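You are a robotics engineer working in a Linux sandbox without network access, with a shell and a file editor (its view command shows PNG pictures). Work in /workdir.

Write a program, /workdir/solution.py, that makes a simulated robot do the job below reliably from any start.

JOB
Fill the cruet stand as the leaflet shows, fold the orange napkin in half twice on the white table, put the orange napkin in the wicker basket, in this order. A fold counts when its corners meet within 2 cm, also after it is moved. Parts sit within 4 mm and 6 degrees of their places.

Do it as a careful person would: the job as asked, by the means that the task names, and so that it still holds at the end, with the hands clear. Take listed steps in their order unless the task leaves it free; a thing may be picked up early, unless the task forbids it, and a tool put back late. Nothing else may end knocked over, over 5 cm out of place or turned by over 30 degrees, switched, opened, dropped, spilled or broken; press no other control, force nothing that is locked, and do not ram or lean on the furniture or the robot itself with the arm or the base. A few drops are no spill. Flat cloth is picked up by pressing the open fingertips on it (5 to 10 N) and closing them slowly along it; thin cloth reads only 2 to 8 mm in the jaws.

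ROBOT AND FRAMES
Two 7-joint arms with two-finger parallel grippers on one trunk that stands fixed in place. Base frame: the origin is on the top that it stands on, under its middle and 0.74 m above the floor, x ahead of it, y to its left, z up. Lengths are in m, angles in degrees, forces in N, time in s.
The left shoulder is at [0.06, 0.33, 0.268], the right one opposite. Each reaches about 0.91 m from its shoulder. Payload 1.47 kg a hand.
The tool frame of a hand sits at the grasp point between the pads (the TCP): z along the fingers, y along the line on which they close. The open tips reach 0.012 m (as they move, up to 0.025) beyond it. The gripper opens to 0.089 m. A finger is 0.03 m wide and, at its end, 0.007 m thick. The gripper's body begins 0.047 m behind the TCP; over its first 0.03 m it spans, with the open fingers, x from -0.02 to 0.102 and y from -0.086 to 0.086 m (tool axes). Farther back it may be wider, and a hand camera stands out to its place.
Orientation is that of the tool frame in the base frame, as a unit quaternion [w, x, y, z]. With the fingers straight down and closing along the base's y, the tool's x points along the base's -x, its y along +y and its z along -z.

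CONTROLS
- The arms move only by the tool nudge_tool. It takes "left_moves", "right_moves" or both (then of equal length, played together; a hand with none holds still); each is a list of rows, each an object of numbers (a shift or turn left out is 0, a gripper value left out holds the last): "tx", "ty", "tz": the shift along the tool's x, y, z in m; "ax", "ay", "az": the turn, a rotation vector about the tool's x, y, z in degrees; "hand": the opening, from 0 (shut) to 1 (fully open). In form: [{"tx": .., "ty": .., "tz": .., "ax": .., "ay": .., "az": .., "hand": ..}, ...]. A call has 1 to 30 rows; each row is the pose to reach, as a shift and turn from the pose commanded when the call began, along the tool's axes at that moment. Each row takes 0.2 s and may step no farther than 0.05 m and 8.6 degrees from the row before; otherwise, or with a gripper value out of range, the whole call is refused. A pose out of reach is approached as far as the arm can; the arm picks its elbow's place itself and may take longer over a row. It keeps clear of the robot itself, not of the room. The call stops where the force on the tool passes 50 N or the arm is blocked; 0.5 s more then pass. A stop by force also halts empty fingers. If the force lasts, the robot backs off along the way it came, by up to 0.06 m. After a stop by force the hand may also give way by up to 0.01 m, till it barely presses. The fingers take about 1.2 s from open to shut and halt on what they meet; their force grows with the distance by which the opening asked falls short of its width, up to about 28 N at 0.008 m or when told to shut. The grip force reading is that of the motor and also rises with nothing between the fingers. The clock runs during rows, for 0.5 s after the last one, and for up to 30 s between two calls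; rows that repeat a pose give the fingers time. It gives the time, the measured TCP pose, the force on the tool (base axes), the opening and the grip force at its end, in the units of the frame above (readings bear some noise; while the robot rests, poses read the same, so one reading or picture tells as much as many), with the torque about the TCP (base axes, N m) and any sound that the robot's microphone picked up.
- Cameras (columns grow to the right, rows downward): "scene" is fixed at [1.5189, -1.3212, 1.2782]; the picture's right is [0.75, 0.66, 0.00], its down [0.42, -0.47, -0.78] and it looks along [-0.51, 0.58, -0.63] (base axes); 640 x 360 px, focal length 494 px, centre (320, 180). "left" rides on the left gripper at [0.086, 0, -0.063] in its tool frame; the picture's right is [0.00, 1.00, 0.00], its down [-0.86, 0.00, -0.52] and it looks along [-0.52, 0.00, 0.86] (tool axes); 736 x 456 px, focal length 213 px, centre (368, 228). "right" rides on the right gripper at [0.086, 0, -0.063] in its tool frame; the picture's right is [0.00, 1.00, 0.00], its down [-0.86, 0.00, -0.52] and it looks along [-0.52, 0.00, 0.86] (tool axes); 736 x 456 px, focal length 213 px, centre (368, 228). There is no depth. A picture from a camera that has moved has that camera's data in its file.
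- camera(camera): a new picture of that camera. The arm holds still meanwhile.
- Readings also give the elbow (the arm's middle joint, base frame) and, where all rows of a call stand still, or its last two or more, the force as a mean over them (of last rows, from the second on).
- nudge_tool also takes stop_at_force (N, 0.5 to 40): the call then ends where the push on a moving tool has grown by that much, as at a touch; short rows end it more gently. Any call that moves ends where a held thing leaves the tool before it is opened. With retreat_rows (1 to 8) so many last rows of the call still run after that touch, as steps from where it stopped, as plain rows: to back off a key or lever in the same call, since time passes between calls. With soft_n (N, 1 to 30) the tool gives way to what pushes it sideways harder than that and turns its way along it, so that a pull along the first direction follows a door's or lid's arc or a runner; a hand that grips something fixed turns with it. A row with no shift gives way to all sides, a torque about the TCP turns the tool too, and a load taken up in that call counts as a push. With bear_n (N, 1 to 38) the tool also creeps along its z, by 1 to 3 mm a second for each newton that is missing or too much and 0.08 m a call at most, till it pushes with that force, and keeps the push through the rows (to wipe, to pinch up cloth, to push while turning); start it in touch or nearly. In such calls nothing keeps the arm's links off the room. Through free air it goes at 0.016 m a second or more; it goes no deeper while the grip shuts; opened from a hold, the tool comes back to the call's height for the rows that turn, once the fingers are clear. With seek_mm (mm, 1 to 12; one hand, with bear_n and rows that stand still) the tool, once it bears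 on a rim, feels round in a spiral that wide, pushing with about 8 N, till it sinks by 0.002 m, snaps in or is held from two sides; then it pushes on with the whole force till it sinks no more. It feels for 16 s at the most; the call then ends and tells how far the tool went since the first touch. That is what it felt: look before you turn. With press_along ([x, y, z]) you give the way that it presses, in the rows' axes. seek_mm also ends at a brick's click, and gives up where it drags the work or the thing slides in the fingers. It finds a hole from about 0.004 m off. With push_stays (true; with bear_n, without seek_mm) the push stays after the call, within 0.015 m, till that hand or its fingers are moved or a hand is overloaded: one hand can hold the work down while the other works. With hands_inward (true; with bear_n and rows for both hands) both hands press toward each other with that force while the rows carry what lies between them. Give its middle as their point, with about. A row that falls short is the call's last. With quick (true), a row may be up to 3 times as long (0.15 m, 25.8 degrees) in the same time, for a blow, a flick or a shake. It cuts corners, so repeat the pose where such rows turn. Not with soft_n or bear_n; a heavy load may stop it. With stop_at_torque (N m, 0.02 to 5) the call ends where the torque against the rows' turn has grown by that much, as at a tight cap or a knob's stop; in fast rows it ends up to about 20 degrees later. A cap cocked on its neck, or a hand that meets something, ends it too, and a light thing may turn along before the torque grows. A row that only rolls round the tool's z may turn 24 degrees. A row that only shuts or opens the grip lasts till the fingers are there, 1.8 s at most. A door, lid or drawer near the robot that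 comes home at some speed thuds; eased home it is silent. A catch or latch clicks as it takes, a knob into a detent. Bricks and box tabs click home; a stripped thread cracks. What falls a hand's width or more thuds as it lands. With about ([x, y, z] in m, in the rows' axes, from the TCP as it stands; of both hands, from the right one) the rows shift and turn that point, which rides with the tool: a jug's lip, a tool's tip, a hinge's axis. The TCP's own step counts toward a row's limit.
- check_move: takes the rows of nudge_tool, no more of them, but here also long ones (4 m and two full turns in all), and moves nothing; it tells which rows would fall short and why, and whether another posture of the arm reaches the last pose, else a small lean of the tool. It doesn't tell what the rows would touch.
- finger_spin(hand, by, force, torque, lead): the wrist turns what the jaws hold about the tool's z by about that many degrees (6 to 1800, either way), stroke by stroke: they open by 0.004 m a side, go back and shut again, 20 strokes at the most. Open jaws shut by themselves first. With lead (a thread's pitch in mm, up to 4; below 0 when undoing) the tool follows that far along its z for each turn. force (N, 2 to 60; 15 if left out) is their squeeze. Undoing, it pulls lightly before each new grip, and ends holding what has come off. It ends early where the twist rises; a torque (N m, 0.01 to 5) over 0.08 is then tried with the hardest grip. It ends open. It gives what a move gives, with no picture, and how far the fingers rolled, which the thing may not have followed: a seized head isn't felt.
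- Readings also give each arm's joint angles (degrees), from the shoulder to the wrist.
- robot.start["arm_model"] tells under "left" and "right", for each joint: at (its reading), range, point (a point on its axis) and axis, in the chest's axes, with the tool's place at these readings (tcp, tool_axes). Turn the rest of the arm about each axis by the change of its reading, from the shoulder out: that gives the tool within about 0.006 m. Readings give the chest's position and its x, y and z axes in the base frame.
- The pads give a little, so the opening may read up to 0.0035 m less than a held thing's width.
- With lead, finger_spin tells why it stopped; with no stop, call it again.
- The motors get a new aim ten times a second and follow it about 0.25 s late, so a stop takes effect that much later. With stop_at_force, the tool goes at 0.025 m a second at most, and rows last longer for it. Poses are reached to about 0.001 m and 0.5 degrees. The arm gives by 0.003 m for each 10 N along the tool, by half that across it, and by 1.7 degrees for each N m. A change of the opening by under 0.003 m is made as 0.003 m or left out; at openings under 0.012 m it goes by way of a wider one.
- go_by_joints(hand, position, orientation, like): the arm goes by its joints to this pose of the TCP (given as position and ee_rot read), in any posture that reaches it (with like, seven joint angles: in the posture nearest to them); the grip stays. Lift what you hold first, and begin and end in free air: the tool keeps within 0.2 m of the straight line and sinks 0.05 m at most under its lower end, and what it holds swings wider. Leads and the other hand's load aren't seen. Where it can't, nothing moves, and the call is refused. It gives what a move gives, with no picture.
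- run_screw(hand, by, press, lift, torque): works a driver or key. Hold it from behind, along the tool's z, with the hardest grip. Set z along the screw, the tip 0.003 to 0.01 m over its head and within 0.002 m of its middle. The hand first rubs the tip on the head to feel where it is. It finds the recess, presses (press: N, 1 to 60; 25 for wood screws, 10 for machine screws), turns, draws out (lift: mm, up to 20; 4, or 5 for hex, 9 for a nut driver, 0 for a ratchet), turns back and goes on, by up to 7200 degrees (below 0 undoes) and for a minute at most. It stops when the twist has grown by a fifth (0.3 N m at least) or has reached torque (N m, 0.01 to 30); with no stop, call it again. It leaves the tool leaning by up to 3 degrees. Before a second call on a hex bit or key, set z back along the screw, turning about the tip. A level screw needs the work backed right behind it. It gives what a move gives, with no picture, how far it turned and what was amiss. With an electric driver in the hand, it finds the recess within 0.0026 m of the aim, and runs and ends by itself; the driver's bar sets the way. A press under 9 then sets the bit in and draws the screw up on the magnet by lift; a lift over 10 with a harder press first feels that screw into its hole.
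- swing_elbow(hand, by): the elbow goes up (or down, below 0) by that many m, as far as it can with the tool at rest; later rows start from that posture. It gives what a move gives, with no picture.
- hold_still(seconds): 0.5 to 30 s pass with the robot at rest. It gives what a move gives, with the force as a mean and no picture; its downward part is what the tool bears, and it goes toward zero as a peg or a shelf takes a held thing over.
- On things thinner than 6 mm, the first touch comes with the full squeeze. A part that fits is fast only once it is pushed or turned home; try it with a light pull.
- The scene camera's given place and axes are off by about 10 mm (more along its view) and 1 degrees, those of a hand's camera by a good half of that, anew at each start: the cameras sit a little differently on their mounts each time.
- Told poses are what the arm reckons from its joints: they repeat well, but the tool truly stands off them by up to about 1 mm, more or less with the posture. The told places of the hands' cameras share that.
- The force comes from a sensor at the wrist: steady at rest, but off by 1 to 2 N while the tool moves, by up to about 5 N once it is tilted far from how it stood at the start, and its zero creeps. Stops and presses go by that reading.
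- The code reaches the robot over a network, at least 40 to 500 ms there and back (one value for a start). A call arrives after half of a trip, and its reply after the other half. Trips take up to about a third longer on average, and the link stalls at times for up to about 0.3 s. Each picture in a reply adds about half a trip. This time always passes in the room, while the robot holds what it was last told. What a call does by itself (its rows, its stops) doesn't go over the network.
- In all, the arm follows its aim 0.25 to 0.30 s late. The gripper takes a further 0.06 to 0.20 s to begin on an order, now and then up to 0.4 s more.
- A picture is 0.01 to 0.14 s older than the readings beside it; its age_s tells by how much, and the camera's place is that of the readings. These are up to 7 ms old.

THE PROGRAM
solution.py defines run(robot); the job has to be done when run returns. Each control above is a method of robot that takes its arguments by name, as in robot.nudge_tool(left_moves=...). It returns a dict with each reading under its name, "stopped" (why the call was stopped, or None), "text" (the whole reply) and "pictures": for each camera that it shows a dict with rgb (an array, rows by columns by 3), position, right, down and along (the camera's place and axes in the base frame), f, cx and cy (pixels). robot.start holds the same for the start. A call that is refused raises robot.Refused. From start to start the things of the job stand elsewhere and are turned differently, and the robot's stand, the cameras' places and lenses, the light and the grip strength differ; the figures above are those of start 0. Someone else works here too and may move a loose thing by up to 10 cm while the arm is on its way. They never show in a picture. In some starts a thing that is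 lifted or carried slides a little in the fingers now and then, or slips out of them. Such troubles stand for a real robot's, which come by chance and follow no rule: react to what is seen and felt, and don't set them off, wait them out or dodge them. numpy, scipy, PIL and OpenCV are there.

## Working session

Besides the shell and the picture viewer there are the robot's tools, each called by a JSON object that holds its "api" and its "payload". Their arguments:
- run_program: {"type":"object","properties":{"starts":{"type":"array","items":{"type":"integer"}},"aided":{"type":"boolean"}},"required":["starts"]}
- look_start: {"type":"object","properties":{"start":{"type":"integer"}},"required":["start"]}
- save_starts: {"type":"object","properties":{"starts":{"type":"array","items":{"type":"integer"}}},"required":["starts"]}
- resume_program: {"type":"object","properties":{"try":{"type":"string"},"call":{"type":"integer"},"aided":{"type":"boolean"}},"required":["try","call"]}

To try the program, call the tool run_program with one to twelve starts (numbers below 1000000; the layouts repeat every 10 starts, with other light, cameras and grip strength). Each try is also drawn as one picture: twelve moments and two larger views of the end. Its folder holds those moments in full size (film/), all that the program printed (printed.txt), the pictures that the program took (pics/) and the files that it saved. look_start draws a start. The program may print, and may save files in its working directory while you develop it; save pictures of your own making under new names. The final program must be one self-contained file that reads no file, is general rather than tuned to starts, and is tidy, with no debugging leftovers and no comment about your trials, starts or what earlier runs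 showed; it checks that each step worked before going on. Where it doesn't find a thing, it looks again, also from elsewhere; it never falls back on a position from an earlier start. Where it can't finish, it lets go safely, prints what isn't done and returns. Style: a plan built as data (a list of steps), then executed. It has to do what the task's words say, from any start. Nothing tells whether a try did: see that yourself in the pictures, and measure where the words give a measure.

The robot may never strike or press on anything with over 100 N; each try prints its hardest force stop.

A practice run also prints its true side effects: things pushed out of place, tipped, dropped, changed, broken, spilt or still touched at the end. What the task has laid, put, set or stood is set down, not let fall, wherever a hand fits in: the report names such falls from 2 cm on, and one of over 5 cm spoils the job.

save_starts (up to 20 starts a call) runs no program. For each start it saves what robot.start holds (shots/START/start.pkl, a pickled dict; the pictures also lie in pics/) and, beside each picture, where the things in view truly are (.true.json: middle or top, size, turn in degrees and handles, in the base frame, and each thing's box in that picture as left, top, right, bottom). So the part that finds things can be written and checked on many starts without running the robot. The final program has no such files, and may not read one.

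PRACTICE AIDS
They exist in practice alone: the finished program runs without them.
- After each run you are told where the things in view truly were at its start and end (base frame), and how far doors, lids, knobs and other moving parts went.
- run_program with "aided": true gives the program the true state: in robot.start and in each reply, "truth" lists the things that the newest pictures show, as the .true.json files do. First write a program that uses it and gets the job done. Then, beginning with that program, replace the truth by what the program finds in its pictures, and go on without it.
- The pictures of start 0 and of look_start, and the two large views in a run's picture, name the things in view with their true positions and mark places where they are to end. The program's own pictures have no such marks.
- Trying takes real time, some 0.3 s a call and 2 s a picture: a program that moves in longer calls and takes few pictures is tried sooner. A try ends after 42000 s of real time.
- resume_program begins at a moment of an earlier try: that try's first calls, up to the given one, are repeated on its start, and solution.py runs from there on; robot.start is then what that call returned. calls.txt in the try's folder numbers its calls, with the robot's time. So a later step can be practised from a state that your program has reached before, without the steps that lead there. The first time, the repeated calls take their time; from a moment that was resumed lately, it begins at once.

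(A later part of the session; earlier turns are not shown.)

{"api": "run_program", "payload": {"starts": [50,51,52,53,54,55,56,57,58,59], "aided": true}}

```text
start 50: the program ran to its end; ended at 538 s after 307 calls; force stops 0; side effects: none; picture: runs/087_start50/film.png
truly, at the start (base frame, m): cruet stand middle [0.485, -0.145, 0.082], turned 90.0 degrees; table oil bottle middle [0.676, -0.338, 0.068], turned 80.0 degrees; green sauce bottle middle [0.765, -0.353, 0.068], turned 80.0 degrees; table vinegar bottle middle [0.587, -0.323, 0.068], turned 80.0 degrees; table salt shaker middle [0.629, -0.406, 0.037], turned 80.0 degrees; table pepper shaker middle [0.767, -0.429, 0.037], turned 80.0 degrees; table paprika shaker middle [0.56, -0.395, 0.037], turned 80.0 degrees; toothpick holder middle [0.698, -0.418, 0.037], turned 80.0 degrees; orange napkin middle [0.663, 0.375, 0.0], its own corners [[0.838, 0.196, 0.001], [0.839, 0.539, 0.001], [0.497, 0.547, 0.001], [0.496, 0.203, 0.001]], 100% lying open; white table top [0.39, -0.025, 0.0], turned 90.0 degrees; wicker basket inside top [0.7, 0.006, 0.004], turned 94.0 degrees; cruet leaflet middle [0.229, -0.368, 0.133], turned 86.0 degrees; wicker basket middle [0.7, 0.006, 0.019], turned 94.0 degrees
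truly, at the end (base frame, m): cruet stand middle [0.485, -0.145, 0.082], turned 90.0 degrees; table oil bottle middle [0.461, -0.217, 0.078], turned 81.0 degrees; green sauce bottle middle [0.46, -0.145, 0.078], turned 82.0 degrees; table vinegar bottle middle [0.461, -0.074, 0.078], turned 80.0 degrees; table salt shaker middle [0.526, -0.229, 0.047], turned 88.0 degrees; table pepper shaker middle [0.527, -0.172, 0.047], turned 91.0 degrees; table paprika shaker middle [0.526, -0.117, 0.047], turned 88.0 degrees; toothpick holder middle [0.528, -0.061, 0.047], turned 88.0 degrees; orange napkin middle [0.422, 0.21, 0.003], its own corners [[0.496, 0.041, 0.001], [0.482, 0.384, 0.001], [0.487, 0.384, 0.002], [0.507, 0.045, 0.001]], 50% lying open; white table top [0.39, -0.025, 0.0], turned 90.0 degrees; wicker basket inside top [0.7, 0.006, 0.004], turned 94.0 degrees; cruet leaflet middle [0.229, -0.368, 0.133], turned 86.0 degrees; brown cruet tray middle [0.671, -0.371, 0.006], turned 80.0 degrees
truly, parts that move: burger press plunger slides from 0 (shut) to 85 (open) mm: -0 at the start, -0 to -0 on the way, -0 at the end; salad spinner basket turns from 0 (shut) to 360 (open) degrees: -0 at the start, -0 to -0 on the way, -0 at the end; salad spinner lid turns from 0 (shut) to 105 (open) degrees: -0 at the start, -0 to -0 on the way, -0 at the end
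Could not fold the napkin in half again: the napkin's end could not be picked up
Not done: fold the napkin in half again; put the napkin in the basket
peppe rim x1  o 2.3 2.1  F1 R (0,6) L (5,-1) | o 12.5 BAD o 13.3 BAD o 10.4 BAD o 2.9 BAD o 2.9 BAD F2 (11,4) (-9,343) (-14,343) MAX 343 z 18 |

start 51: the program ran to its end; ended at 482 s after 291 calls; force stops 0; side effects: none; picture: runs/087_start51/film.png
truly, at the start (base frame, m): cruet stand middle [0.485, -0.045, 0.082], turned 90.0 degrees; table oil bottle middle [0.684, -0.261, 0.068], turned 88.0 degrees; green sauce bottle middle [0.774, -0.265, 0.068], turned 88.0 degrees; table vinegar bottle middle [0.594, -0.257, 0.068], turned 88.0 degrees; table salt shaker middle [0.646, -0.334, 0.037], turned 88.0 degrees; table pepper shaker middle [0.786, -0.34, 0.037], turned 88.0 degrees; table paprika shaker middle [0.576, -0.331, 0.037], turned 88.0 degrees; toothpick holder middle [0.716, -0.337, 0.037], turned 88.0 degrees; orange napkin middle [0.612, 0.437, 0.0], its own corners [[0.8, 0.272, 0.001], [0.774, 0.615, 0.001], [0.433, 0.595, 0.001], [0.459, 0.253, 0.001]], 100% lying open; white table top [0.39, 0.075, 0.0], turned 90.0 degrees; wicker basket inside top [0.693, 0.088, 0.004], turned 91.0 degrees; cruet leaflet middle [0.27, -0.297, 0.133], turned 90.0 degrees
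truly, at the end (base frame, m): cruet stand middle [0.485, -0.045, 0.082], turned 90.0 degrees; table oil bottle middle [0.461, -0.118, 0.078], turned 81.0 degrees; green sauce bottle middle [0.462, -0.045, 0.078], turned 82.0 degrees; table vinegar bottle middle [0.461, 0.028, 0.078], turned 80.0 degrees; table salt shaker middle [0.527, -0.129, 0.047], turned 88.0 degrees; table pepper shaker middle [0.528, -0.073, 0.047], turned 81.0 degrees; table paprika shaker middle [0.527, -0.017, 0.047], turned 88.0 degrees; toothpick holder middle [0.528, 0.039, 0.047], turned 88.0 degrees; orange napkin middle [0.687, 0.089, 0.009], its own corners [[0.736, 0.184, 0.008], [0.748, 0.189, 0.005], [0.748, 0.19, 0.007], [0.729, 0.193, 0.007]], 27% lying open; white table top [0.39, 0.075, 0.0], turned 90.0 degrees; wicker basket inside top [0.693, 0.088, 0.004], turned 91.0 degrees; wicker basket middle [0.693, 0.088, 0.019], turned 91.0 degrees; cruet leaflet middle [0.27, -0.297, 0.133], turned 90.0 degrees; brown cruet tray middle [0.682, -0.294, 0.006], turned 88.0 degrees
truly, parts that move: burger press plunger slides from 0 (shut) to 85 (open) mm: -0 at the start, -0 to -0 on the way, -0 at the end; take-away box inner wall turns from 90 (shut) to 0 (open) degrees: 0 at the start, 0 to 0 on the way, 0 at the end; salad spinner basket turns from 0 (shut) to 360 (open) degrees: -0 at the start, -0 to -0 on the way, -0 at the end; salad spinner lid turns from 0 (shut) to 105 (open) degrees: -0 at the start, -0 to -0 on the way, -0 at the end
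The stand is filled, and the napkin lies folded in the basket.
peppe setdown peppe rim x1  o 2.3 2.0  F1 R (-2,4) L (9,-3) | o 4.0  F2 (-2,8) (3,1) (-6,5) MAX 9 z 30 | o 2.9  BASKET (-7,9) (12,6) (12,5) MAX 19 z 31 |

start 52: the program ran to its end; ended at 493 s after 319 calls; force stops 0; side effects: none; picture: runs/087_start52/film.png
truly, at the start (base frame, m): cruet stand middle [0.485, -0.249, 0.082], turned 91.0 degrees; table oil bottle middle [0.639, -0.441, 0.068], turned 93.0 degrees; green sauce bottle middle [0.729, -0.436, 0.068], turned 93.0 degrees; table vinegar bottle middle [0.549, -0.446, 0.068], turned 93.0 degrees; table salt shaker middle [0.608, -0.518, 0.037], turned 93.0 degrees; table pepper shaker middle [0.748, -0.51, 0.037], turned 93.0 degrees; table paprika shaker middle [0.538, -0.521, 0.037], turned 93.0 degrees; toothpick holder middle [0.678, -0.514, 0.037], turned 93.0 degrees; orange napkin middle [0.619, 0.246, 0.0], its own corners [[0.805, 0.078, 0.001], [0.784, 0.421, 0.001], [0.442, 0.407, 0.001], [0.463, 0.064, 0.001]], 100% lying open; white table top [0.39, -0.125, 0.0], turned 90.0 degrees; wicker basket inside top [0.699, -0.117, 0.004], turned 88.0 degrees; cruet leaflet middle [0.239, -0.46, 0.133], turned 93.0 degrees
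truly, at the end (base frame, m): cruet stand middle [0.484, -0.25, 0.082], turned 90.0 degrees; table oil bottle middle [0.46, -0.323, 0.078], turned 104.0 degrees; green sauce bottle middle [0.459, -0.251, 0.078], turned 103.0 degrees; table vinegar bottle middle [0.459, -0.179, 0.078], turned 107.0 degrees; table salt shaker middle [0.526, -0.335, 0.047], turned 113.0 degrees; table pepper shaker middle [0.526, -0.279, 0.047], turned 110.0 degrees; table paprika shaker middle [0.525, -0.221, 0.047], turned 117.0 degrees; toothpick holder middle [0.526, -0.166, 0.047], turned 111.0 degrees; orange napkin middle [0.692, -0.115, 0.009], its own corners [[0.75, -0.018, 0.007], [0.738, -0.011, 0.005], [0.741, -0.011, 0.006], [0.74, -0.014, 0.007]], 27% lying open; white table top [0.39, -0.125, 0.0], turned 90.0 degrees; wicker basket inside top [0.699, -0.117, 0.004], turned 88.0 degrees; wicker basket middle [0.699, -0.117, 0.019], turned 88.0 degrees; brown cruet tray middle [0.641, -0.474, 0.006], turned 93.0 degrees; cruet leaflet middle [0.239, -0.461, 0.133], turned 92.0 degrees
truly, parts that move: burger press plunger slides from 0 (shut) to 85 (open) mm: -0 at the start, -0 to -0 on the way, -0 at the end; take-away box inner wall turns from 90 (shut) to 0 (open) degrees: 0 at the start, 0 to 0 on the way, 0 at the end; salad spinner basket turns from 0 (shut) to 360 (open) degrees: -0 at the start, -0 to -0 on the way, -0 at the end; salad spinner lid turns from 0 (shut) to 105 (open) degrees: -0 at the start, -0 to -0 on the way, -0 at the end
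The stand is filled, and the napkin lies folded in the basket.
peppe rim x2  papri rim x1  tooth rim x3  o 2.2 2.2  F1 R (0,5) L (6,-2) | o 4.1  F2 (2,5) (6,1) (0,2) MAX 6 z 33 | o 13.7  BASKET (-10,4) (-9,7) (-12,7) MAX 14 z 34 |

start 53: the program ran to its end; ended at 505 s after 274 calls; force stops 0; side effects: none; picture: runs/087_start53/film.png
truly, at the start (base frame, m): cruet stand middle [0.466, 0.052, 0.082], turned 91.0 degrees; table oil bottle middle [0.665, -0.169, 0.068], turned 87.0 degrees; green sauce bottle middle [0.755, -0.174, 0.068], turned 87.0 degrees; table vinegar bottle middle [0.575, -0.163, 0.068], turned 87.0 degrees; table salt shaker middle [0.626, -0.241, 0.037], turned 87.0 degrees; table pepper shaker middle [0.765, -0.25, 0.037], turned 87.0 degrees; table paprika shaker middle [0.556, -0.237, 0.037], turned 87.0 degrees; toothpick holder middle [0.696, -0.245, 0.037], turned 87.0 degrees; orange napkin middle [0.645, 0.561, 0.0], its own corners [[0.838, 0.401, 0.001], [0.802, 0.743, 0.001], [0.462, 0.714, 0.001], [0.497, 0.372, 0.001]], 100% lying open; white table top [0.39, 0.175, 0.0], turned 90.0 degrees; wicker basket inside top [0.71, 0.125, 0.004], turned 93.0 degrees
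truly, at the end (base frame, m): cruet stand middle [0.466, 0.052, 0.082], turned 91.0 degrees; table oil bottle middle [0.443, -0.02, 0.078], turned 71.0 degrees; green sauce bottle middle [0.442, 0.053, 0.078], turned 74.0 degrees; table vinegar bottle middle [0.441, 0.125, 0.078], turned 69.0 degrees; table salt shaker middle [0.51, -0.032, 0.047], turned 79.0 degrees; table pepper shaker middle [0.509, 0.024, 0.047], turned 81.0 degrees; table paprika shaker middle [0.508, 0.081, 0.047], turned 76.0 degrees; toothpick holder middle [0.508, 0.136, 0.047], turned 80.0 degrees; orange napkin middle [0.701, 0.13, 0.009], its own corners [[0.742, 0.225, 0.014], [0.748, 0.233, 0.014], [0.749, 0.233, 0.02], [0.732, 0.233, 0.024]], 26% lying open; white table top [0.39, 0.175, 0.0], turned 90.0 degrees; wicker basket inside top [0.711, 0.116, 0.004], turned 93.0 degrees; wicker basket middle [0.711, 0.116, 0.019], turned 93.0 degrees; cruet leaflet middle [0.258, -0.163, 0.133], turned 97.0 degrees; brown cruet tray middle [0.663, -0.202, 0.006], turned 87.0 degrees
truly, parts that move: burger press plunger slides from 0 (shut) to 85 (open) mm: -0 at the start, -0 to -0 on the way, -0 at the end; salad spinner basket turns from 0 (shut) to 360 (open) degrees: -0 at the start, -0 to -0 on the way, -0 at the end; salad spinner lid turns from 0 (shut) to 105 (open) degrees: -0 at the start, -0 to -0 on the way, -0 at the end
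The stand is filled, and the napkin lies folded in the basket.
o 2.1 2.1  F1 R (-2,9,9) L (11,-4) | o 3.9  F2 (-2,7) (2,0) (-9,4) MAX 11 z 30 | o 3.6  BASKET (-10,8,10) (7,8) (6,8) MAX 18 z 33 |

start 54: the program ran to its end; ended at 635 s after 350 calls; force stops 0; side effects: none; picture: runs/087_start54/film.png
truly, at the start (base frame, m): cruet stand middle [0.485, 0.005, 0.082], turned 90.0 degrees; table oil bottle middle [0.636, -0.18, 0.068], turned 98.0 degrees; green sauce bottle middle [0.725, -0.168, 0.068], turned 98.0 degrees; table vinegar bottle middle [0.547, -0.192, 0.068], turned 98.0 degrees; table salt shaker middle [0.611, -0.259, 0.037], turned 98.0 degrees; table pepper shaker middle [0.75, -0.241, 0.037], turned 98.0 degrees; table paprika shaker middle [0.542, -0.269, 0.037], turned 98.0 degrees; toothpick holder middle [0.68, -0.25, 0.037], turned 98.0 degrees; orange napkin middle [0.647, 0.527, 0.0], its own corners [[0.813, 0.339, 0.001], [0.831, 0.683, 0.001], [0.49, 0.707, 0.001], [0.472, 0.363, 0.001]], 100% lying open; white table top [0.39, 0.125, 0.0], turned 90.0 degrees; wicker basket inside top [0.699, 0.159, 0.004], turned 95.0 degrees; wicker basket middle [0.699, 0.159, 0.019], turned 95.0 degrees
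truly, at the end (base frame, m): cruet stand middle [0.486, 0.005, 0.082], turned 90.0 degrees; table oil bottle middle [0.463, -0.067, 0.078], turned 83.0 degrees; green sauce bottle middle [0.462, 0.005, 0.078], turned 84.0 degrees; table vinegar bottle middle [0.461, 0.078, 0.078], turned 82.0 degrees; table salt shaker middle [0.529, -0.078, 0.047], turned 83.0 degrees; table pepper shaker middle [0.529, -0.022, 0.047], turned 88.0 degrees; table paprika shaker middle [0.528, 0.034, 0.047], turned 96.0 degrees; toothpick holder middle [0.528, 0.09, 0.047], turned 91.0 degrees; orange napkin middle [0.692, 0.154, 0.008], its own corners [[0.733, 0.261, 0.007], [0.729, 0.26, 0.005], [0.727, 0.261, 0.005], [0.727, 0.261, 0.006]], 26% lying open; white table top [0.39, 0.125, 0.0], turned 90.0 degrees; wicker basket inside top [0.701, 0.159, 0.004], turned 94.0 degrees; wicker basket middle [0.701, 0.159, 0.019], turned 94.0 degrees; cruet leaflet middle [0.252, -0.215, 0.133], turned 87.0 degrees; brown cruet tray middle [0.64, -0.213, 0.006], turned 98.0 degrees
truly, parts that move: burger press plunger slides from 0 (shut) to 85 (open) mm: -0 at the start, -0 to -0 on the way, -0 at the end; take-away box inner wall turns from 90 (shut) to 0 (open) degrees: 0 at the start, 0 to 0 on the way, 0 at the end; salad spinner basket turns from 0 (shut) to 360 (open) degrees: -0 at the start, -0 to -0 on the way, -0 at the end; salad spinner lid turns from 0 (shut) to 105 (open) degrees: -0 at the start, -0 to -0 on the way, -0 at the end
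The stand is filled, and the napkin lies folded in the basket.
green rim x1  salt  carry: stopped in row 5 (right hand): the held thing left the tool; the commanded pose is now the measured one peppe rim x1  o 2.3 2.1  F1 R (2,6) L (8,-1) | o 12.5 BAD o 12.7 BAD o 11.7 BAD o 4.4  F2 (2,3) (8,0) (1,1) MAX 8 z 40 | o 3.6  BASKET (-6,0) (-6,0) (-4,-1) MAX 6 z 32 |

start 55: the program ran to its end; ended at 378 s after 188 calls; force stops 0; side effects: none; picture: runs/087_start55/film.png
truly, at the start (base frame, m): cruet stand middle [0.485, -0.095, 0.082], turned 90.0 degrees; table oil bottle middle [0.65, -0.292, 0.068], turned 80.0 degrees; green sauce bottle middle [0.739, -0.308, 0.068], turned 80.0 degrees; table vinegar bottle middle [0.562, -0.277, 0.068], turned 80.0 degrees; table salt shaker middle [0.603, -0.36, 0.037], turned 80.0 degrees; table pepper shaker middle [0.741, -0.384, 0.037], turned 80.0 degrees; table paprika shaker middle [0.534, -0.348, 0.037], turned 80.0 degrees; toothpick holder middle [0.672, -0.372, 0.037], turned 80.0 degrees; orange napkin middle [0.665, 0.389, 0.0], its own corners [[0.834, 0.204, 0.001], [0.846, 0.547, 0.001], [0.505, 0.566, 0.001], [0.492, 0.223, 0.001]], 100% lying open; white table top [0.39, 0.025, 0.0], turned 90.0 degrees; wicker basket inside top [0.706, -0.007, 0.004], turned 98.0 degrees; cruet leaflet middle [0.249, -0.326, 0.133], turned 100.0 degrees
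truly, at the end (base frame, m): cruet stand middle [0.488, -0.095, 0.082], turned 91.0 degrees; table oil bottle middle [0.464, -0.167, 0.078], turned 76.0 degrees; green sauce bottle middle [0.464, -0.095, 0.078], turned 79.0 degrees; table vinegar bottle middle [0.463, -0.023, 0.078], turned 79.0 degrees; table salt shaker middle [0.531, -0.178, 0.047], turned 82.0 degrees; table pepper shaker middle [0.741, -0.384, 0.037], turned 80.0 degrees; table paprika shaker middle [0.534, -0.348, 0.037], turned 80.0 degrees; toothpick holder middle [0.672, -0.372, 0.037], turned 80.0 degrees; orange napkin middle [0.665, 0.389, 0.0], its own corners [[0.834, 0.204, 0.001], [0.846, 0.547, 0.001], [0.505, 0.566, 0.001], [0.492, 0.223, 0.001]], 100% lying open; white table top [0.39, 0.025, 0.0], turned 90.0 degrees; wicker basket inside top [0.693, -0.024, 0.004], turned 90.0 degrees; wicker basket middle [0.693, -0.024, 0.019], turned 90.0 degrees; brown cruet tray middle [0.645, -0.325, 0.006], turned 80.0 degrees; cruet leaflet middle [0.249, -0.326, 0.133], turned 100.0 degrees; burger press plunger middle [0.49, 0.77, 0.302], slid to -0.0 (shut 0.0, open 0.085)
truly, parts that move: burger press plunger slides from 0 (shut) to 85 (open) mm: -0 at the start, -0 to -0 on the way, -0 at the end
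Could not put the pepper shaker in its ring: the pepper shaker did not get into its ring
Not done: put the pepper shaker in its ring; put the paprika shaker in its ring; put the toothpick holder in its ring; fold the napkin in half; fold the napkin in half again; put the napkin in the basket
peppe pick: None peppe pick: None peppe pick: None peppe pick: None peppe pick: None peppe pick: None peppe pick: None

start 56: the program ran to its end; ended at 588 s after 307 calls; force stops 0; side effects: none; picture: runs/087_start56/film.png
truly, at the start (base frame, m): cruet stand middle [0.485, -0.145, 0.082], turned 90.0 degrees; table oil bottle middle [0.662, -0.338, 0.068], turned 80.0 degrees; green sauce bottle middle [0.751, -0.353, 0.068], turned 80.0 degrees; table vinegar bottle middle [0.573, -0.323, 0.068], turned 80.0 degrees; table salt shaker middle [0.615, -0.406, 0.037], turned 80.0 degrees; table pepper shaker middle [0.753, -0.429, 0.037], turned 80.0 degrees; table paprika shaker middle [0.546, -0.394, 0.037], turned 80.0 degrees; toothpick holder middle [0.684, -0.418, 0.037], turned 80.0 degrees; orange napkin middle [0.582, 0.348, 0.0], its own corners [[0.793, 0.213, 0.001], [0.716, 0.548, 0.001], [0.381, 0.478, 0.001], [0.458, 0.143, 0.001]], 100% lying open; white table top [0.39, -0.025, 0.0], turned 90.0 degrees; wicker basket inside top [0.693, -0.042, 0.004], turned 92.0 degrees; cruet leaflet middle [0.254, -0.394, 0.133], turned 90.0 degrees
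truly, at the end (base frame, m): cruet stand middle [0.485, -0.145, 0.082], turned 90.0 degrees; table oil bottle middle [0.461, -0.217, 0.078], turned 80.0 degrees; green sauce bottle middle [0.46, -0.144, 0.078], turned 81.0 degrees; table vinegar bottle middle [0.461, -0.072, 0.078], turned 79.0 degrees; table salt shaker middle [0.527, -0.229, 0.047], turned 88.0 degrees; table pepper shaker middle [0.527, -0.173, 0.047], turned 84.0 degrees; table paprika shaker middle [0.528, -0.117, 0.047], turned 88.0 degrees; toothpick holder middle [0.528, -0.061, 0.047], turned 88.0 degrees; orange napkin middle [0.682, -0.076, 0.008], its own corners [[0.729, 0.028, 0.005], [0.711, 0.031, 0.005], [0.719, 0.032, 0.006], [0.711, 0.031, 0.007]], 27% lying open; white table top [0.39, -0.025, 0.0], turned 90.0 degrees; wicker basket inside top [0.696, -0.068, 0.004], turned 93.0 degrees; wicker basket middle [0.696, -0.068, 0.019], turned 93.0 degrees; cruet leaflet middle [0.254, -0.394, 0.133], turned 90.0 degrees; brown cruet tray middle [0.656, -0.37, 0.006], turned 80.0 degrees
truly, parts that move: burger press plunger slides from 0 (shut) to 85 (open) mm: -0 at the start, -0 to -0 on the way, -0 at the end; salad spinner basket turns from 0 (shut) to 360 (open) degrees: -0 at the start, -0 to -0 on the way, -0 at the end; salad spinner lid turns from 0 (shut) to 105 (open) degrees: -0 at the start, -0 to -0 on the way, -0 at the end
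The stand is filled, and the napkin lies folded in the basket.
green pick: stopped in row 5 (right hand): the held thing left the tool; the commanded pose is now the measured one peppe rim x1  o 2.5 2.0  F1 R (-8,2) L (6,-6) | o 4.0  F2 (-7,7) (1,-3) (-5,4) MAX 12 z 33 | o 12.0  BASKET (-18,3) (-10,4) (-18,3) MAX 18 z 33 |

start 57: the program ran to its end; ended at 447 s after 275 calls; force stops 0; side effects: none; picture: runs/087_start57/film.png
truly, at the start (base frame, m): cruet stand middle [0.485, -0.145, 0.082], turned 90.0 degrees; table oil bottle middle [0.654, -0.335, 0.068], turned 94.0 degrees; green sauce bottle middle [0.744, -0.329, 0.068], turned 94.0 degrees; table vinegar bottle middle [0.564, -0.341, 0.068], turned 94.0 degrees; table salt shaker middle [0.624, -0.412, 0.037], turned 94.0 degrees; table pepper shaker middle [0.764, -0.402, 0.037], turned 94.0 degrees; table paprika shaker middle [0.555, -0.417, 0.037], turned 94.0 degrees; toothpick holder middle [0.694, -0.407, 0.037], turned 94.0 degrees; orange napkin middle [0.653, 0.349, 0.0], its own corners [[0.836, 0.178, 0.001], [0.821, 0.521, 0.001], [0.479, 0.513, 0.001], [0.494, 0.169, 0.001]], 100% lying open; white table top [0.39, -0.025, 0.0], turned 90.0 degrees; wicker basket inside top [0.694, -0.01, 0.004], turned 88.0 degrees
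truly, at the end (base frame, m): cruet stand middle [0.485, -0.145, 0.082], turned 90.0 degrees; table oil bottle middle [0.461, -0.217, 0.078], turned 95.0 degrees; green sauce bottle middle [0.461, -0.145, 0.078], turned 94.0 degrees; table vinegar bottle middle [0.461, -0.074, 0.078], turned 95.0 degrees; table salt shaker middle [0.526, -0.229, 0.047], turned 102.0 degrees; table pepper shaker middle [0.527, -0.173, 0.047], turned 100.0 degrees; table paprika shaker middle [0.527, -0.118, 0.047], turned 103.0 degrees; toothpick holder middle [0.528, -0.062, 0.047], turned 100.0 degrees; orange napkin middle [0.687, -0.015, 0.009], its own corners [[0.748, 0.081, 0.012], [0.745, 0.087, 0.005], [0.745, 0.083, 0.007], [0.738, 0.081, 0.007]], 26% lying open; white table top [0.39, -0.025, 0.0], turned 90.0 degrees; wicker basket inside top [0.694, -0.01, 0.004], turned 88.0 degrees; wicker basket middle [0.694, -0.01, 0.019], turned 88.0 degrees; brown cruet tray middle [0.656, -0.368, 0.006], turned 94.0 degrees; cruet leaflet middle [0.227, -0.361, 0.133], turned 92.0 degrees
truly, parts that move: burger press plunger slides from 0 (shut) to 85 (open) mm: -0 at the start, -0 to -0 on the way, -0 at the end; salad spinner basket turns from 0 (shut) to 360 (open) degrees: -0 at the start, -0 to -0 on the way, -0 at the end; salad spinner lid turns from 0 (shut) to 105 (open) degrees: -0 at the start, -0 to -0 on the way, -0 at the end
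The stand is filled, and the napkin lies folded in the basket.
o 2.0 2.3  F1 R (-8,2) L (6,-5) | o 4.3  F2 (-10,7) (0,-4) (-6,2) MAX 14 z 30 | o 3.5  BASKET (-10,0) (-3,2) (-3,6,-7) MAX 11 z 33 |

start 58: the program ran to its end; ended at 291 s after 178 calls; force stops 0; side effects: none; picture: runs/087_start58/film.png
truly, at the start (base frame, m): cruet stand middle [0.472, -0.242, 0.082], turned 89.0 degrees; table oil bottle middle [0.676, -0.435, 0.068], turned 96.0 degrees; green sauce bottle middle [0.765, -0.425, 0.068], turned 96.0 degrees; table vinegar bottle middle [0.586, -0.445, 0.068], turned 96.0 degrees; table salt shaker middle [0.649, -0.514, 0.037], turned 96.0 degrees; table pepper shaker middle [0.788, -0.498, 0.037], turned 96.0 degrees; table paprika shaker middle [0.58, -0.521, 0.037], turned 96.0 degrees; toothpick holder middle [0.719, -0.506, 0.037], turned 96.0 degrees; orange napkin middle [0.638, 0.286, 0.0], its own corners [[0.808, 0.102, 0.001], [0.818, 0.445, 0.001], [0.477, 0.463, 0.001], [0.466, 0.119, 0.001]], 100% lying open; white table top [0.39, -0.125, 0.0], turned 90.0 degrees; wicker basket inside top [0.697, -0.11, 0.004], turned 100.0 degrees; cruet leaflet middle [0.269, -0.472, 0.133], turned 95.0 degrees
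truly, at the end (base frame, m): cruet stand middle [0.472, -0.242, 0.082], turned 89.0 degrees; table oil bottle middle [0.446, -0.313, 0.078], turned 104.0 degrees; green sauce bottle middle [0.448, -0.241, 0.078], turned 103.0 degrees; table vinegar bottle middle [0.449, -0.17, 0.078], turned 108.0 degrees; table salt shaker middle [0.513, -0.327, 0.047], turned 113.0 degrees; table pepper shaker middle [0.514, -0.271, 0.047], turned 106.0 degrees; table paprika shaker middle [0.514, -0.215, 0.047], turned 115.0 degrees; toothpick holder middle [0.517, -0.159, 0.047], turned 111.0 degrees; orange napkin middle [0.638, 0.286, 0.0], its own corners [[0.808, 0.102, 0.001], [0.818, 0.445, 0.001], [0.477, 0.463, 0.001], [0.466, 0.119, 0.001]], 100% lying open; white table top [0.39, -0.125, 0.0], turned 90.0 degrees; wicker basket inside top [0.697, -0.11, 0.004], turned 100.0 degrees; cruet leaflet middle [0.269, -0.472, 0.133], turned 95.0 degrees; brown cruet tray middle [0.679, -0.468, 0.006], turned 96.0 degrees; burger press plunger middle [0.49, 0.62, 0.302], slid to -0.0 (shut 0.0, open 0.085)
truly, parts that move: burger press plunger slides from 0 (shut) to 85 (open) mm: -0 at the start, -0 to -0 on the way, -0 at the end
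Could not fold the napkin in half: the napkin does not show as a whole
Not done: fold the napkin in half; fold the napkin in half again; put the napkin in the basket
peppe setdown

start 59: the program ran to its end; ended at 533 s after 311 calls; force stops 0; side effects: none; picture: runs/087_start59/film.png
truly, at the start (base frame, m): cruet stand middle [0.464, -0.236, 0.082], turned 92.0 degrees; table oil bottle middle [0.669, -0.44, 0.068], turned 94.0 degrees; green sauce bottle middle [0.759, -0.433, 0.068], turned 94.0 degrees; table vinegar bottle middle [0.579, -0.446, 0.068], turned 94.0 degrees; table salt shaker middle [0.639, -0.517, 0.037], turned 94.0 degrees; table pepper shaker middle [0.779, -0.507, 0.037], turned 94.0 degrees; table paprika shaker middle [0.57, -0.522, 0.037], turned 94.0 degrees; toothpick holder middle [0.709, -0.512, 0.037], turned 94.0 degrees; orange napkin middle [0.611, 0.243, 0.0], its own corners [[0.772, 0.051, 0.001], [0.798, 0.394, 0.001], [0.458, 0.427, 0.001], [0.432, 0.084, 0.001]], 100% lying open; white table top [0.39, -0.125, 0.0], turned 90.0 degrees; wicker basket inside top [0.706, -0.089, 0.004], turned 88.0 degrees; cruet leaflet middle [0.261, -0.465, 0.133], turned 93.0 degrees
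truly, at the end (base frame, m): cruet stand middle [0.464, -0.236, 0.082], turned 92.0 degrees; table oil bottle middle [0.443, -0.308, 0.078], turned 105.0 degrees; green sauce bottle middle [0.439, -0.236, 0.078], turned 103.0 degrees; table vinegar bottle middle [0.438, -0.164, 0.078], turned 108.0 degrees; table salt shaker middle [0.508, -0.318, 0.047], turned 114.0 degrees; table pepper shaker middle [0.507, -0.263, 0.047], turned 106.0 degrees; table paprika shaker middle [0.505, -0.207, 0.047], turned 117.0 degrees; toothpick holder middle [0.504, -0.15, 0.047], turned 112.0 degrees; orange napkin middle [0.712, -0.1, 0.007], its own corners [[0.787, -0.015, 0.006], [0.783, -0.004, 0.005], [0.781, -0.007, 0.007], [0.774, -0.011, 0.007]], 27% lying open; white table top [0.39, -0.125, 0.0], turned 90.0 degrees; wicker basket inside top [0.706, -0.089, 0.004], turned 88.0 degrees; wicker basket middle [0.706, -0.089, 0.019], turned 88.0 degrees; cruet leaflet middle [0.261, -0.465, 0.133], turned 93.0 degrees; brown cruet tray middle [0.671, -0.473, 0.006], turned 94.0 degrees
truly, parts that move: burger press plunger slides from 0 (shut) to 85 (open) mm: -0 at the start, -0 to -0 on the way, -0 at the end; salad spinner lid turns from 0 (shut) to 105 (open) degrees: -0 at the start, -0 to -0 on the way, -0 at the end; salad spinner basket turns from 0 (shut) to 360 (open) degrees: -0 at the start, -0 to -0 on the way, -0 at the end
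The stand is filled, and the napkin lies folded in the basket.
peppe setdown o 2.0 2.0  F1 R (-9,2) L (3,-3) | o 4.0  F2 (-8,5) (2,0) (-1,3) MAX 11 z 29 | o 4.4  BASKET (-13,4) (-6,8) (-4,11) MAX 13 z 26 |
```

```bash
cd /workdir
grep -n "peppe" runs/087_start55/log.txt | grep -v "nudge\|F\[" | head -12 | cut -c1-140; grep -n " pic " runs/087_start58/log.txt | tail -8 | cut -c1-100; cat src/d_cruetfind.py | head -75
```

```text
108:99 pic v027 right put_in_stand:pepper/_pick
109:## peppe pick: None
112:102 pic v028 right put_in_stand:pepper/_find_again/_views
114:104 pic v029 right put_in_stand:pepper/_find_again/_views
115:105 pic v030 right put_in_stand:pepper/_find_again/_stand_up/_roomiest_style/search
118:108 pic v031 right put_in_stand:pepper/_find_again/_stand_up/_take_fallen
123:113 pic v032 right put_in_stand:pepper/_find_again/_views
125:115 pic v033 right put_in_stand:pepper/_find_again/_views
128:118 pic v034 right put_in_stand:pepper/_pick
130:## peppe pick: None
133:122 pic v035 right put_in_stand:pepper/_find_again/_views
135:124 pic v036 right put_in_stand:pepper/_find_again/_views
182:165 pic v042 scene fold_once/see_basket/search
184:167 pic v043 left fold_once/see_basket/look_down
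185:168 pic v044 left fold_once/see/search
187:170 pic v045 left fold_once/see/look_down
189:172 pic v046 left fold_once/see/look_down
191:174 pic v047 left fold_once/see/look_down
193:176 pic v048 left fold_once/see/look_down
195:178 pic v049 left fold_once/see/look_down


# ------------------------------------------------------------------ finding cruets

SURE = 0.12                  # the score from which a cruet counts as seen
UPRIGHT = np.eye(3)
Fallen = namedtuple("Fallen", "waist way tilt")


def lying(way, tilt=90):
    """The axes of a cruet that has tipped by tilt toward the bearing way."""
    return tip_over(tilt * heading(way)) @ spin(way)


def cruet_marks(kind, feet, axes, eye):
    """For cruets at feet, seen from eye: points on their edges, points just ahead, painted points and their normals."""
    toward = ((eye - feet) @ axes)[:, None]
    distance, front = np.hypot(toward[..., 0], toward[..., 1]), np.arctan2(toward[..., 1], toward[..., 0])
    heights, radii = np.array(kind.outline).T
    hoops, paint = kind.hoops, kind.paint
    if axes is not UPRIGHT:
        hoops, paint = [(0.0, kind.radius, 60), (*hoops[0][:2], 60)], (0.005, paint[1])

    def surface(z, radius, angle):
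        return feet[:, None] + np.stack(np.broadcast_arrays(
            radius * np.cos(front + angle), radius * np.sin(front + angle), z), -1) @ axes.T

    def flank(z, side):
        radius = np.interp(z, heights, radii)
        slope = (np.interp(z + 1e-4, heights, radii) - radius) / 1e-4
        reach = np.clip((radius - slope * (z - toward[..., 2])) / distance, -0.9, 0.9)
        return surface(z, radius, side * np.arccos(reach))

    z = np.linspace(heights[0], heights[-1] - 0.001, 12)
    edges = [[flank(z + lead / 100, side) for side in (-1, 1)]
             + [surface(top, radius, np.radians(np.linspace(-span, span, 12)) + lead)
                for top, radius, span in hoops] for lead in (0, 0.02)]
    z, angle = np.repeat(np.linspace(*paint, 4), 3), np.tile([-0.7, 0, 0.7], 4)
    spots = surface(z, np.interp(z, heights, radii), angle)
    return np.hstack(edges[0]), np.hstack(edges[1]), spots, unit(spots - surface(z, 0.0, angle))


def likeness(view, spots, colour):
    """How much the spots have that colour, from 0 to 1."""
    (light, *hue), (right_light, *right_hue) = tints(view.at(view.tone, spots)), tints(np.asarray(colour))
    off = np.hypot(hue[0] - right_hue[0], hue[1] - right_hue[1]) / (0.045 + 0.25 * np.hypot(*right_hue))
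    return np.exp(-(off ** 2 + (np.log(light / right_light + 0.01) / 0.6) ** 2) / 2)


def paint_match(view, colour, spots, normals):
    """The likeness of glossy spots, which mirror the ground where seen at a slant, and how much each tells."""
    facing = (unit(view.camera()[0] - spots) * normals).sum(-1)
    mirrors = 0.08 + 0.92 * np.exp(-(np.maximum(facing, 0)[..., None] / 0.33) ** 2)
    ground = view.at(view.tone, (spots + 0.015 * normals) * [1, 1, 0])
    return likeness(view, spots, colour + mirrors * (ground - colour)), (1 - mirrors[..., 0]) * view.sees(spots)


def cruet_score(views, cruet, feet, axes, step):
    """How much the pictures look as if the cruet were at each of the feet, by its edges and its colours."""
    shape, shown, paint, telling = 0.0, 0.1, 0.5, 1.0
    height, radius, colour = cruet.kind.cap
    cap = feet[:, None] + np.array([(*radius * heading(a), height) for a in range(0, 360, 30)]) @ axes.T
    for view in views:
        eye = view.camera()[0]
        points, ahead, *painted = cruet_marks(cruet.kind, feet, axes, eye)
        size = step * view.focal / np.linalg.norm(points.mean((0, 1)) - eye)
        seen, cap_seen = view.sees(points).reshape(len(feet), -1, 6), view.sees(cap)
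        edges = view.contrast(*image_normals(view, points, ahead), float(np.clip(np.round(size * 0.7) / 2, 0.5, 3)))
        stretches = (edges.reshape(seen.shape) * seen).sum(2) / (seen.sum(2) + 0.1)
        all_round = ((np.sqrt(stretches) * seen.sum(2)).sum(1) / (seen.sum((1, 2)) + 2)) ** 2
        capped = ((likeness(view, cap, colour) * cap_seen).sum(1) + 0.5) / (cap_seen.sum(1) + 1)
        like, tells = paint_match(view, cruet.colour, *painted)
        shape, shown = shape + all_round * (0.4 + 1.1 * capped) * seen.mean((1, 2)), shown + seen.mean((1, 2))
        paint, telling = paint + (like * tells).sum(1), telling + tells.sum(1)
    return shape / shown * (0.1 + paint / telling)
```

```bash
cd /workdir; sed -n '/def survey/,/def _grasp\|def _bring_to_stand/p' src/g_cruets.py | head -150
```

```text
    def survey(self):
        """Find every cruet, the plainest first, and a bare place beside them."""
        for spot in self._spots():
            views = self._views(spot)
            if self.spare is None:
                self.spare = bare_spot(views[0], spot - [0.1, 0.13], 0.08)
            self._hide_known(views)
            missing = [cruet for cruet in LEAFLET if cruet not in self.feet]
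            for cruet in sorted(missing, key=lambda cruet: -find_cruet(views, cruet, spot, 0.24, TRAY_FLOOR)[1]):
                foot, score = find_cruet(views, cruet, spot, 0.24, TRAY_FLOOR)
                if score > SURE:
                    self.feet[cruet] = foot
                    self._hide_known(views)
            if len(self.feet) == len(LEAFLET):
                return
        raise Trouble("not found: " + ", ".join(cruet.name for cruet in LEAFLET if cruet not in self.feet))

    def put_in_stand(self, cruet):
        arms = self.arms
        self.looked_in_vain, self.slides_tried = [], []
        for attempt in range(10):
            try:
                self._use("right")
                if attempt:
                    self._find_again(cruet)
                relay = None if self._reaches_ring(cruet) else self._relay_place()
                hold = self._pick(cruet)
                if hold and relay is not None:
                    self._set_down(cruet, hold, relay)
                    self._use("left")
                    hold = self._pick(cruet)
                if hold and cruet.kind is not BOTTLE and np.linalg.norm(side_and_lean(hold.grasp.R)[1]) > MOST_LEAN:
                    self._set_down(cruet, hold, self._nearer_place(cruet))
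                    hold = self._pick(cruet)
                if not hold:
                    continue
                if not (self._bring_to_stand(cruet, hold) and self._seat(cruet, hold)):
                    self._set_down(cruet, hold, hold.foot)
                    self.eyes.find_stand_again(self.hand, self.seated)
                elif self._leave(cruet):
                    return
            except Slipped:
                arms.grip([self.hand], max(arms.opening(self.hand), cruet.kind.grasp_width) + 0.012)
                self.feet[cruet] = np.r_[tip_of(arms.pose(self.hand))[:2], TRAY_FLOOR]
        raise Trouble(f"the {cruet.name} did not get into its ring")

    def _use(self, hand):
        if hand != self.hand:
            self.eyes.park(self.hand)
            self.hand = hand

    def _reaches_ring(self, cruet):
        entry = ring_of(cruet, self.eyes.stand, 0.06)[:2]
        pose = Pose(np.r_[entry, CARRY_HEIGHT + cruet.kind.grasp + PAD], attitude(0))
        return within_reach(self.hand, pose)

    def _relay_place(self):
        """A bare place beside the stand that both hands reach."""
        near = self.eyes.stand[:2] + [0.02, -0.2]
        return np.r_[bare_spot(self.eyes.look_down(self.hand, near, 0.22), near, 0.05), 0.0]

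    def _find_again(self, cruet):
        """Look for the cruet, first where it was last; if it has fallen over, stand it up."""
        stand = self.eyes.stand
        last = stand[:2] + np.clip(self.feet[cruet][:2] - stand[:2], (0.12, -0.38), (0.19, 0.1))
        for thorough, spot in itertools.product((False, True), (last, *self._spots())):
            views = self._views(spot)
            self._hide_known(views, but=cruet)
            for view in () if thorough else views:
                for place in self.looked_in_vain:
                    view.hide_cruet(cruet.kind, place)
                if cruet.kind is SHAKER:          # the metal rings look much like a shaker's cap
                    view.hide_stand(stand)
            foot, stands = find_cruet(views, cruet, spot, 0.18, TRAY_FLOOR)
            fallen, lies = find_fallen(views, cruet, spot, 0.18)
            if lies > max(1.2 * SURE, stands):
                return self._stand_up(cruet, fallen, views)
            if stands > SURE:
                self.feet[cruet] = foot
                return
        raise Trouble(f"the {cruet.name} is nowhere to be seen")

    def _stand_up(self, cruet, fallen, views):
        """Lay a fallen cruet on the spare place, take it anew and tip it upright."""
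        kind = cruet.kind
        laid = Fallen(np.r_[self.spare, kind.radius], LANE, 90)
        if np.linalg.norm(fallen.waist - laid.waist) > 0.04 or abs(wrap(fallen.way - LANE)) > 20:
            style = self._roomiest_style(cruet, fallen)
            self._take_fallen(cruet, fallen, style, views)
            self._put_on_spare(cruet, fallen_grasp(kind, laid, style._replace(roll=0))[0])
            fallen, views = laid, []
        self._take_fallen(cruet, fallen, FOR_TIPPING, views)
        R = attitude(LANE, (90 - FOR_TIPPING.pitch) * heading(LANE))
        self._put_on_spare(cruet, Pose(np.r_[self.spare, kind.waist] - PAD * R[:, 2], R))
        self.feet[cruet] = np.r_[self.spare, 0.0]

    def _roomiest_style(self, cruet, fallen):
        """The way to take a fallen cruet that keeps the hand farthest from other things, if it is new."""
        basket = self.eyes.search(self.hand, find_basket, "basket")
        walls = placed(box_outline(BASKET_HALF - 0.003, 0.0, np.zeros(2), 0.01)[0], basket)
        rings = placed(np.array(RINGS), self.eyes.stand)
        rods = np.vstack([self._rods(cruet), [(x, y, 0.005, BASKET_RIM) for x, y, _ in walls],
                          [(x, y, radius + 0.002, RING_TOP) for x, y, radius in rings]])
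        outward = bearing(fallen.waist - SHOULDER[self.hand])

        def merit(style):
            grasp, depth = fallen_grasp(cruet.kind, fallen, style)
            lean = np.linalg.norm(side_and_lean(grasp.R)[1])
            if depth < 0.004 or lean > 32 or abs(wrap(fallen.way + style.turn - outward)) > 165 or not all(
                    within_reach(self.hand, shifted(grasp, UP * up), JUST_OVER_LEAFLET) for up in (0, 0.16)):
                return -np.inf
            room = hand_room(grasp, girth(cruet.kind, style) + JAW_PLAY, rods)
            return (min(room, 0.012) - 1e-4 * (lean + abs(style.roll)) - 0.08 * abs(style.slide)
                    + 0.4 * (style.floor - TRAY_RIM) - 0.005 * self.slides_tried.count(style.slide))

        style = max(styles(cruet.kind), key=merit)
        if merit(style) < -0.02:
            raise Trouble(f"the {cruet.name} has fallen where the hand cannot get at it")
        self.slides_tried.append(style.slide)
        return style

    def _take_fallen(self, cruet, fallen, style, views):
        """Look closely at a fallen cruet, which the views have shown, and grasp it."""
        arms, hand, kind = self.arms, self.hand, cruet.kind
        expected, _ = fallen_grasp(kind, fallen, style)
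        arms.rise(hand, TRAVEL_HEIGHT)
        arms.glide({hand: shifted(expected, UP * 0.16)}, girth(kind, style) + JAW_PLAY)
        arms.move(hand, shifted(expected, UP * 0.09), stop_at_force=8)
        close = self.eyes.look(hand)
        fallen, _ = refine_fallen([*views, close], cruet, fallen, 0.012 if views else 0.028, tilting=bool(views))
        if fallen_score([close], cruet, fallen.waist[None], fallen.way, fallen.tilt, 0.001)[0] < 0.6 * SURE:
            self.looked_in_vain.append(fallen.waist * [1, 1, 0])
            raise Slipped("it lies elsewhere")
        grasp, depth = fallen_grasp(kind, fallen, style)
        arms.move(hand, shifted(grasp, UP * 0.06), grasp, step=0.01, stop_at_force=4)
        if arms.pose(hand).p[2] > grasp.p[2] + depth - 0.001:
            raise Slipped("the fingers did not get round it")
        arms.grip([hand], 0.0)
        if not -0.004 < arms.opening(hand) - girth(kind, style) < 0.0015:
            raise Slipped("the fingers missed it, or hold more than it")

    def _put_on_spare(self, cruet, goal):
        """Take a cruet that is held lying over what stands in the way, set it down at goal and let go."""
        arms, hand, rods = self.arms, self.hand, self._rods(cruet)
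        start, width = arms.pose(hand), arms.opening(hand)
        near = KDTree(np.linspace(start.p[:2], goal.p[:2], 12)).query(rods[:, :2])[0] < 0.11
        travel = np.linalg.norm((goal.p - start.p)[:2]) > 0.05
        lift = UP * (max(rods[near, 3], default=0.035) + 0.015 if travel else 0.035)
        arms.move(hand, shifted(start, lift), step=0.01)
        self._check_hold(cruet.kind)
```

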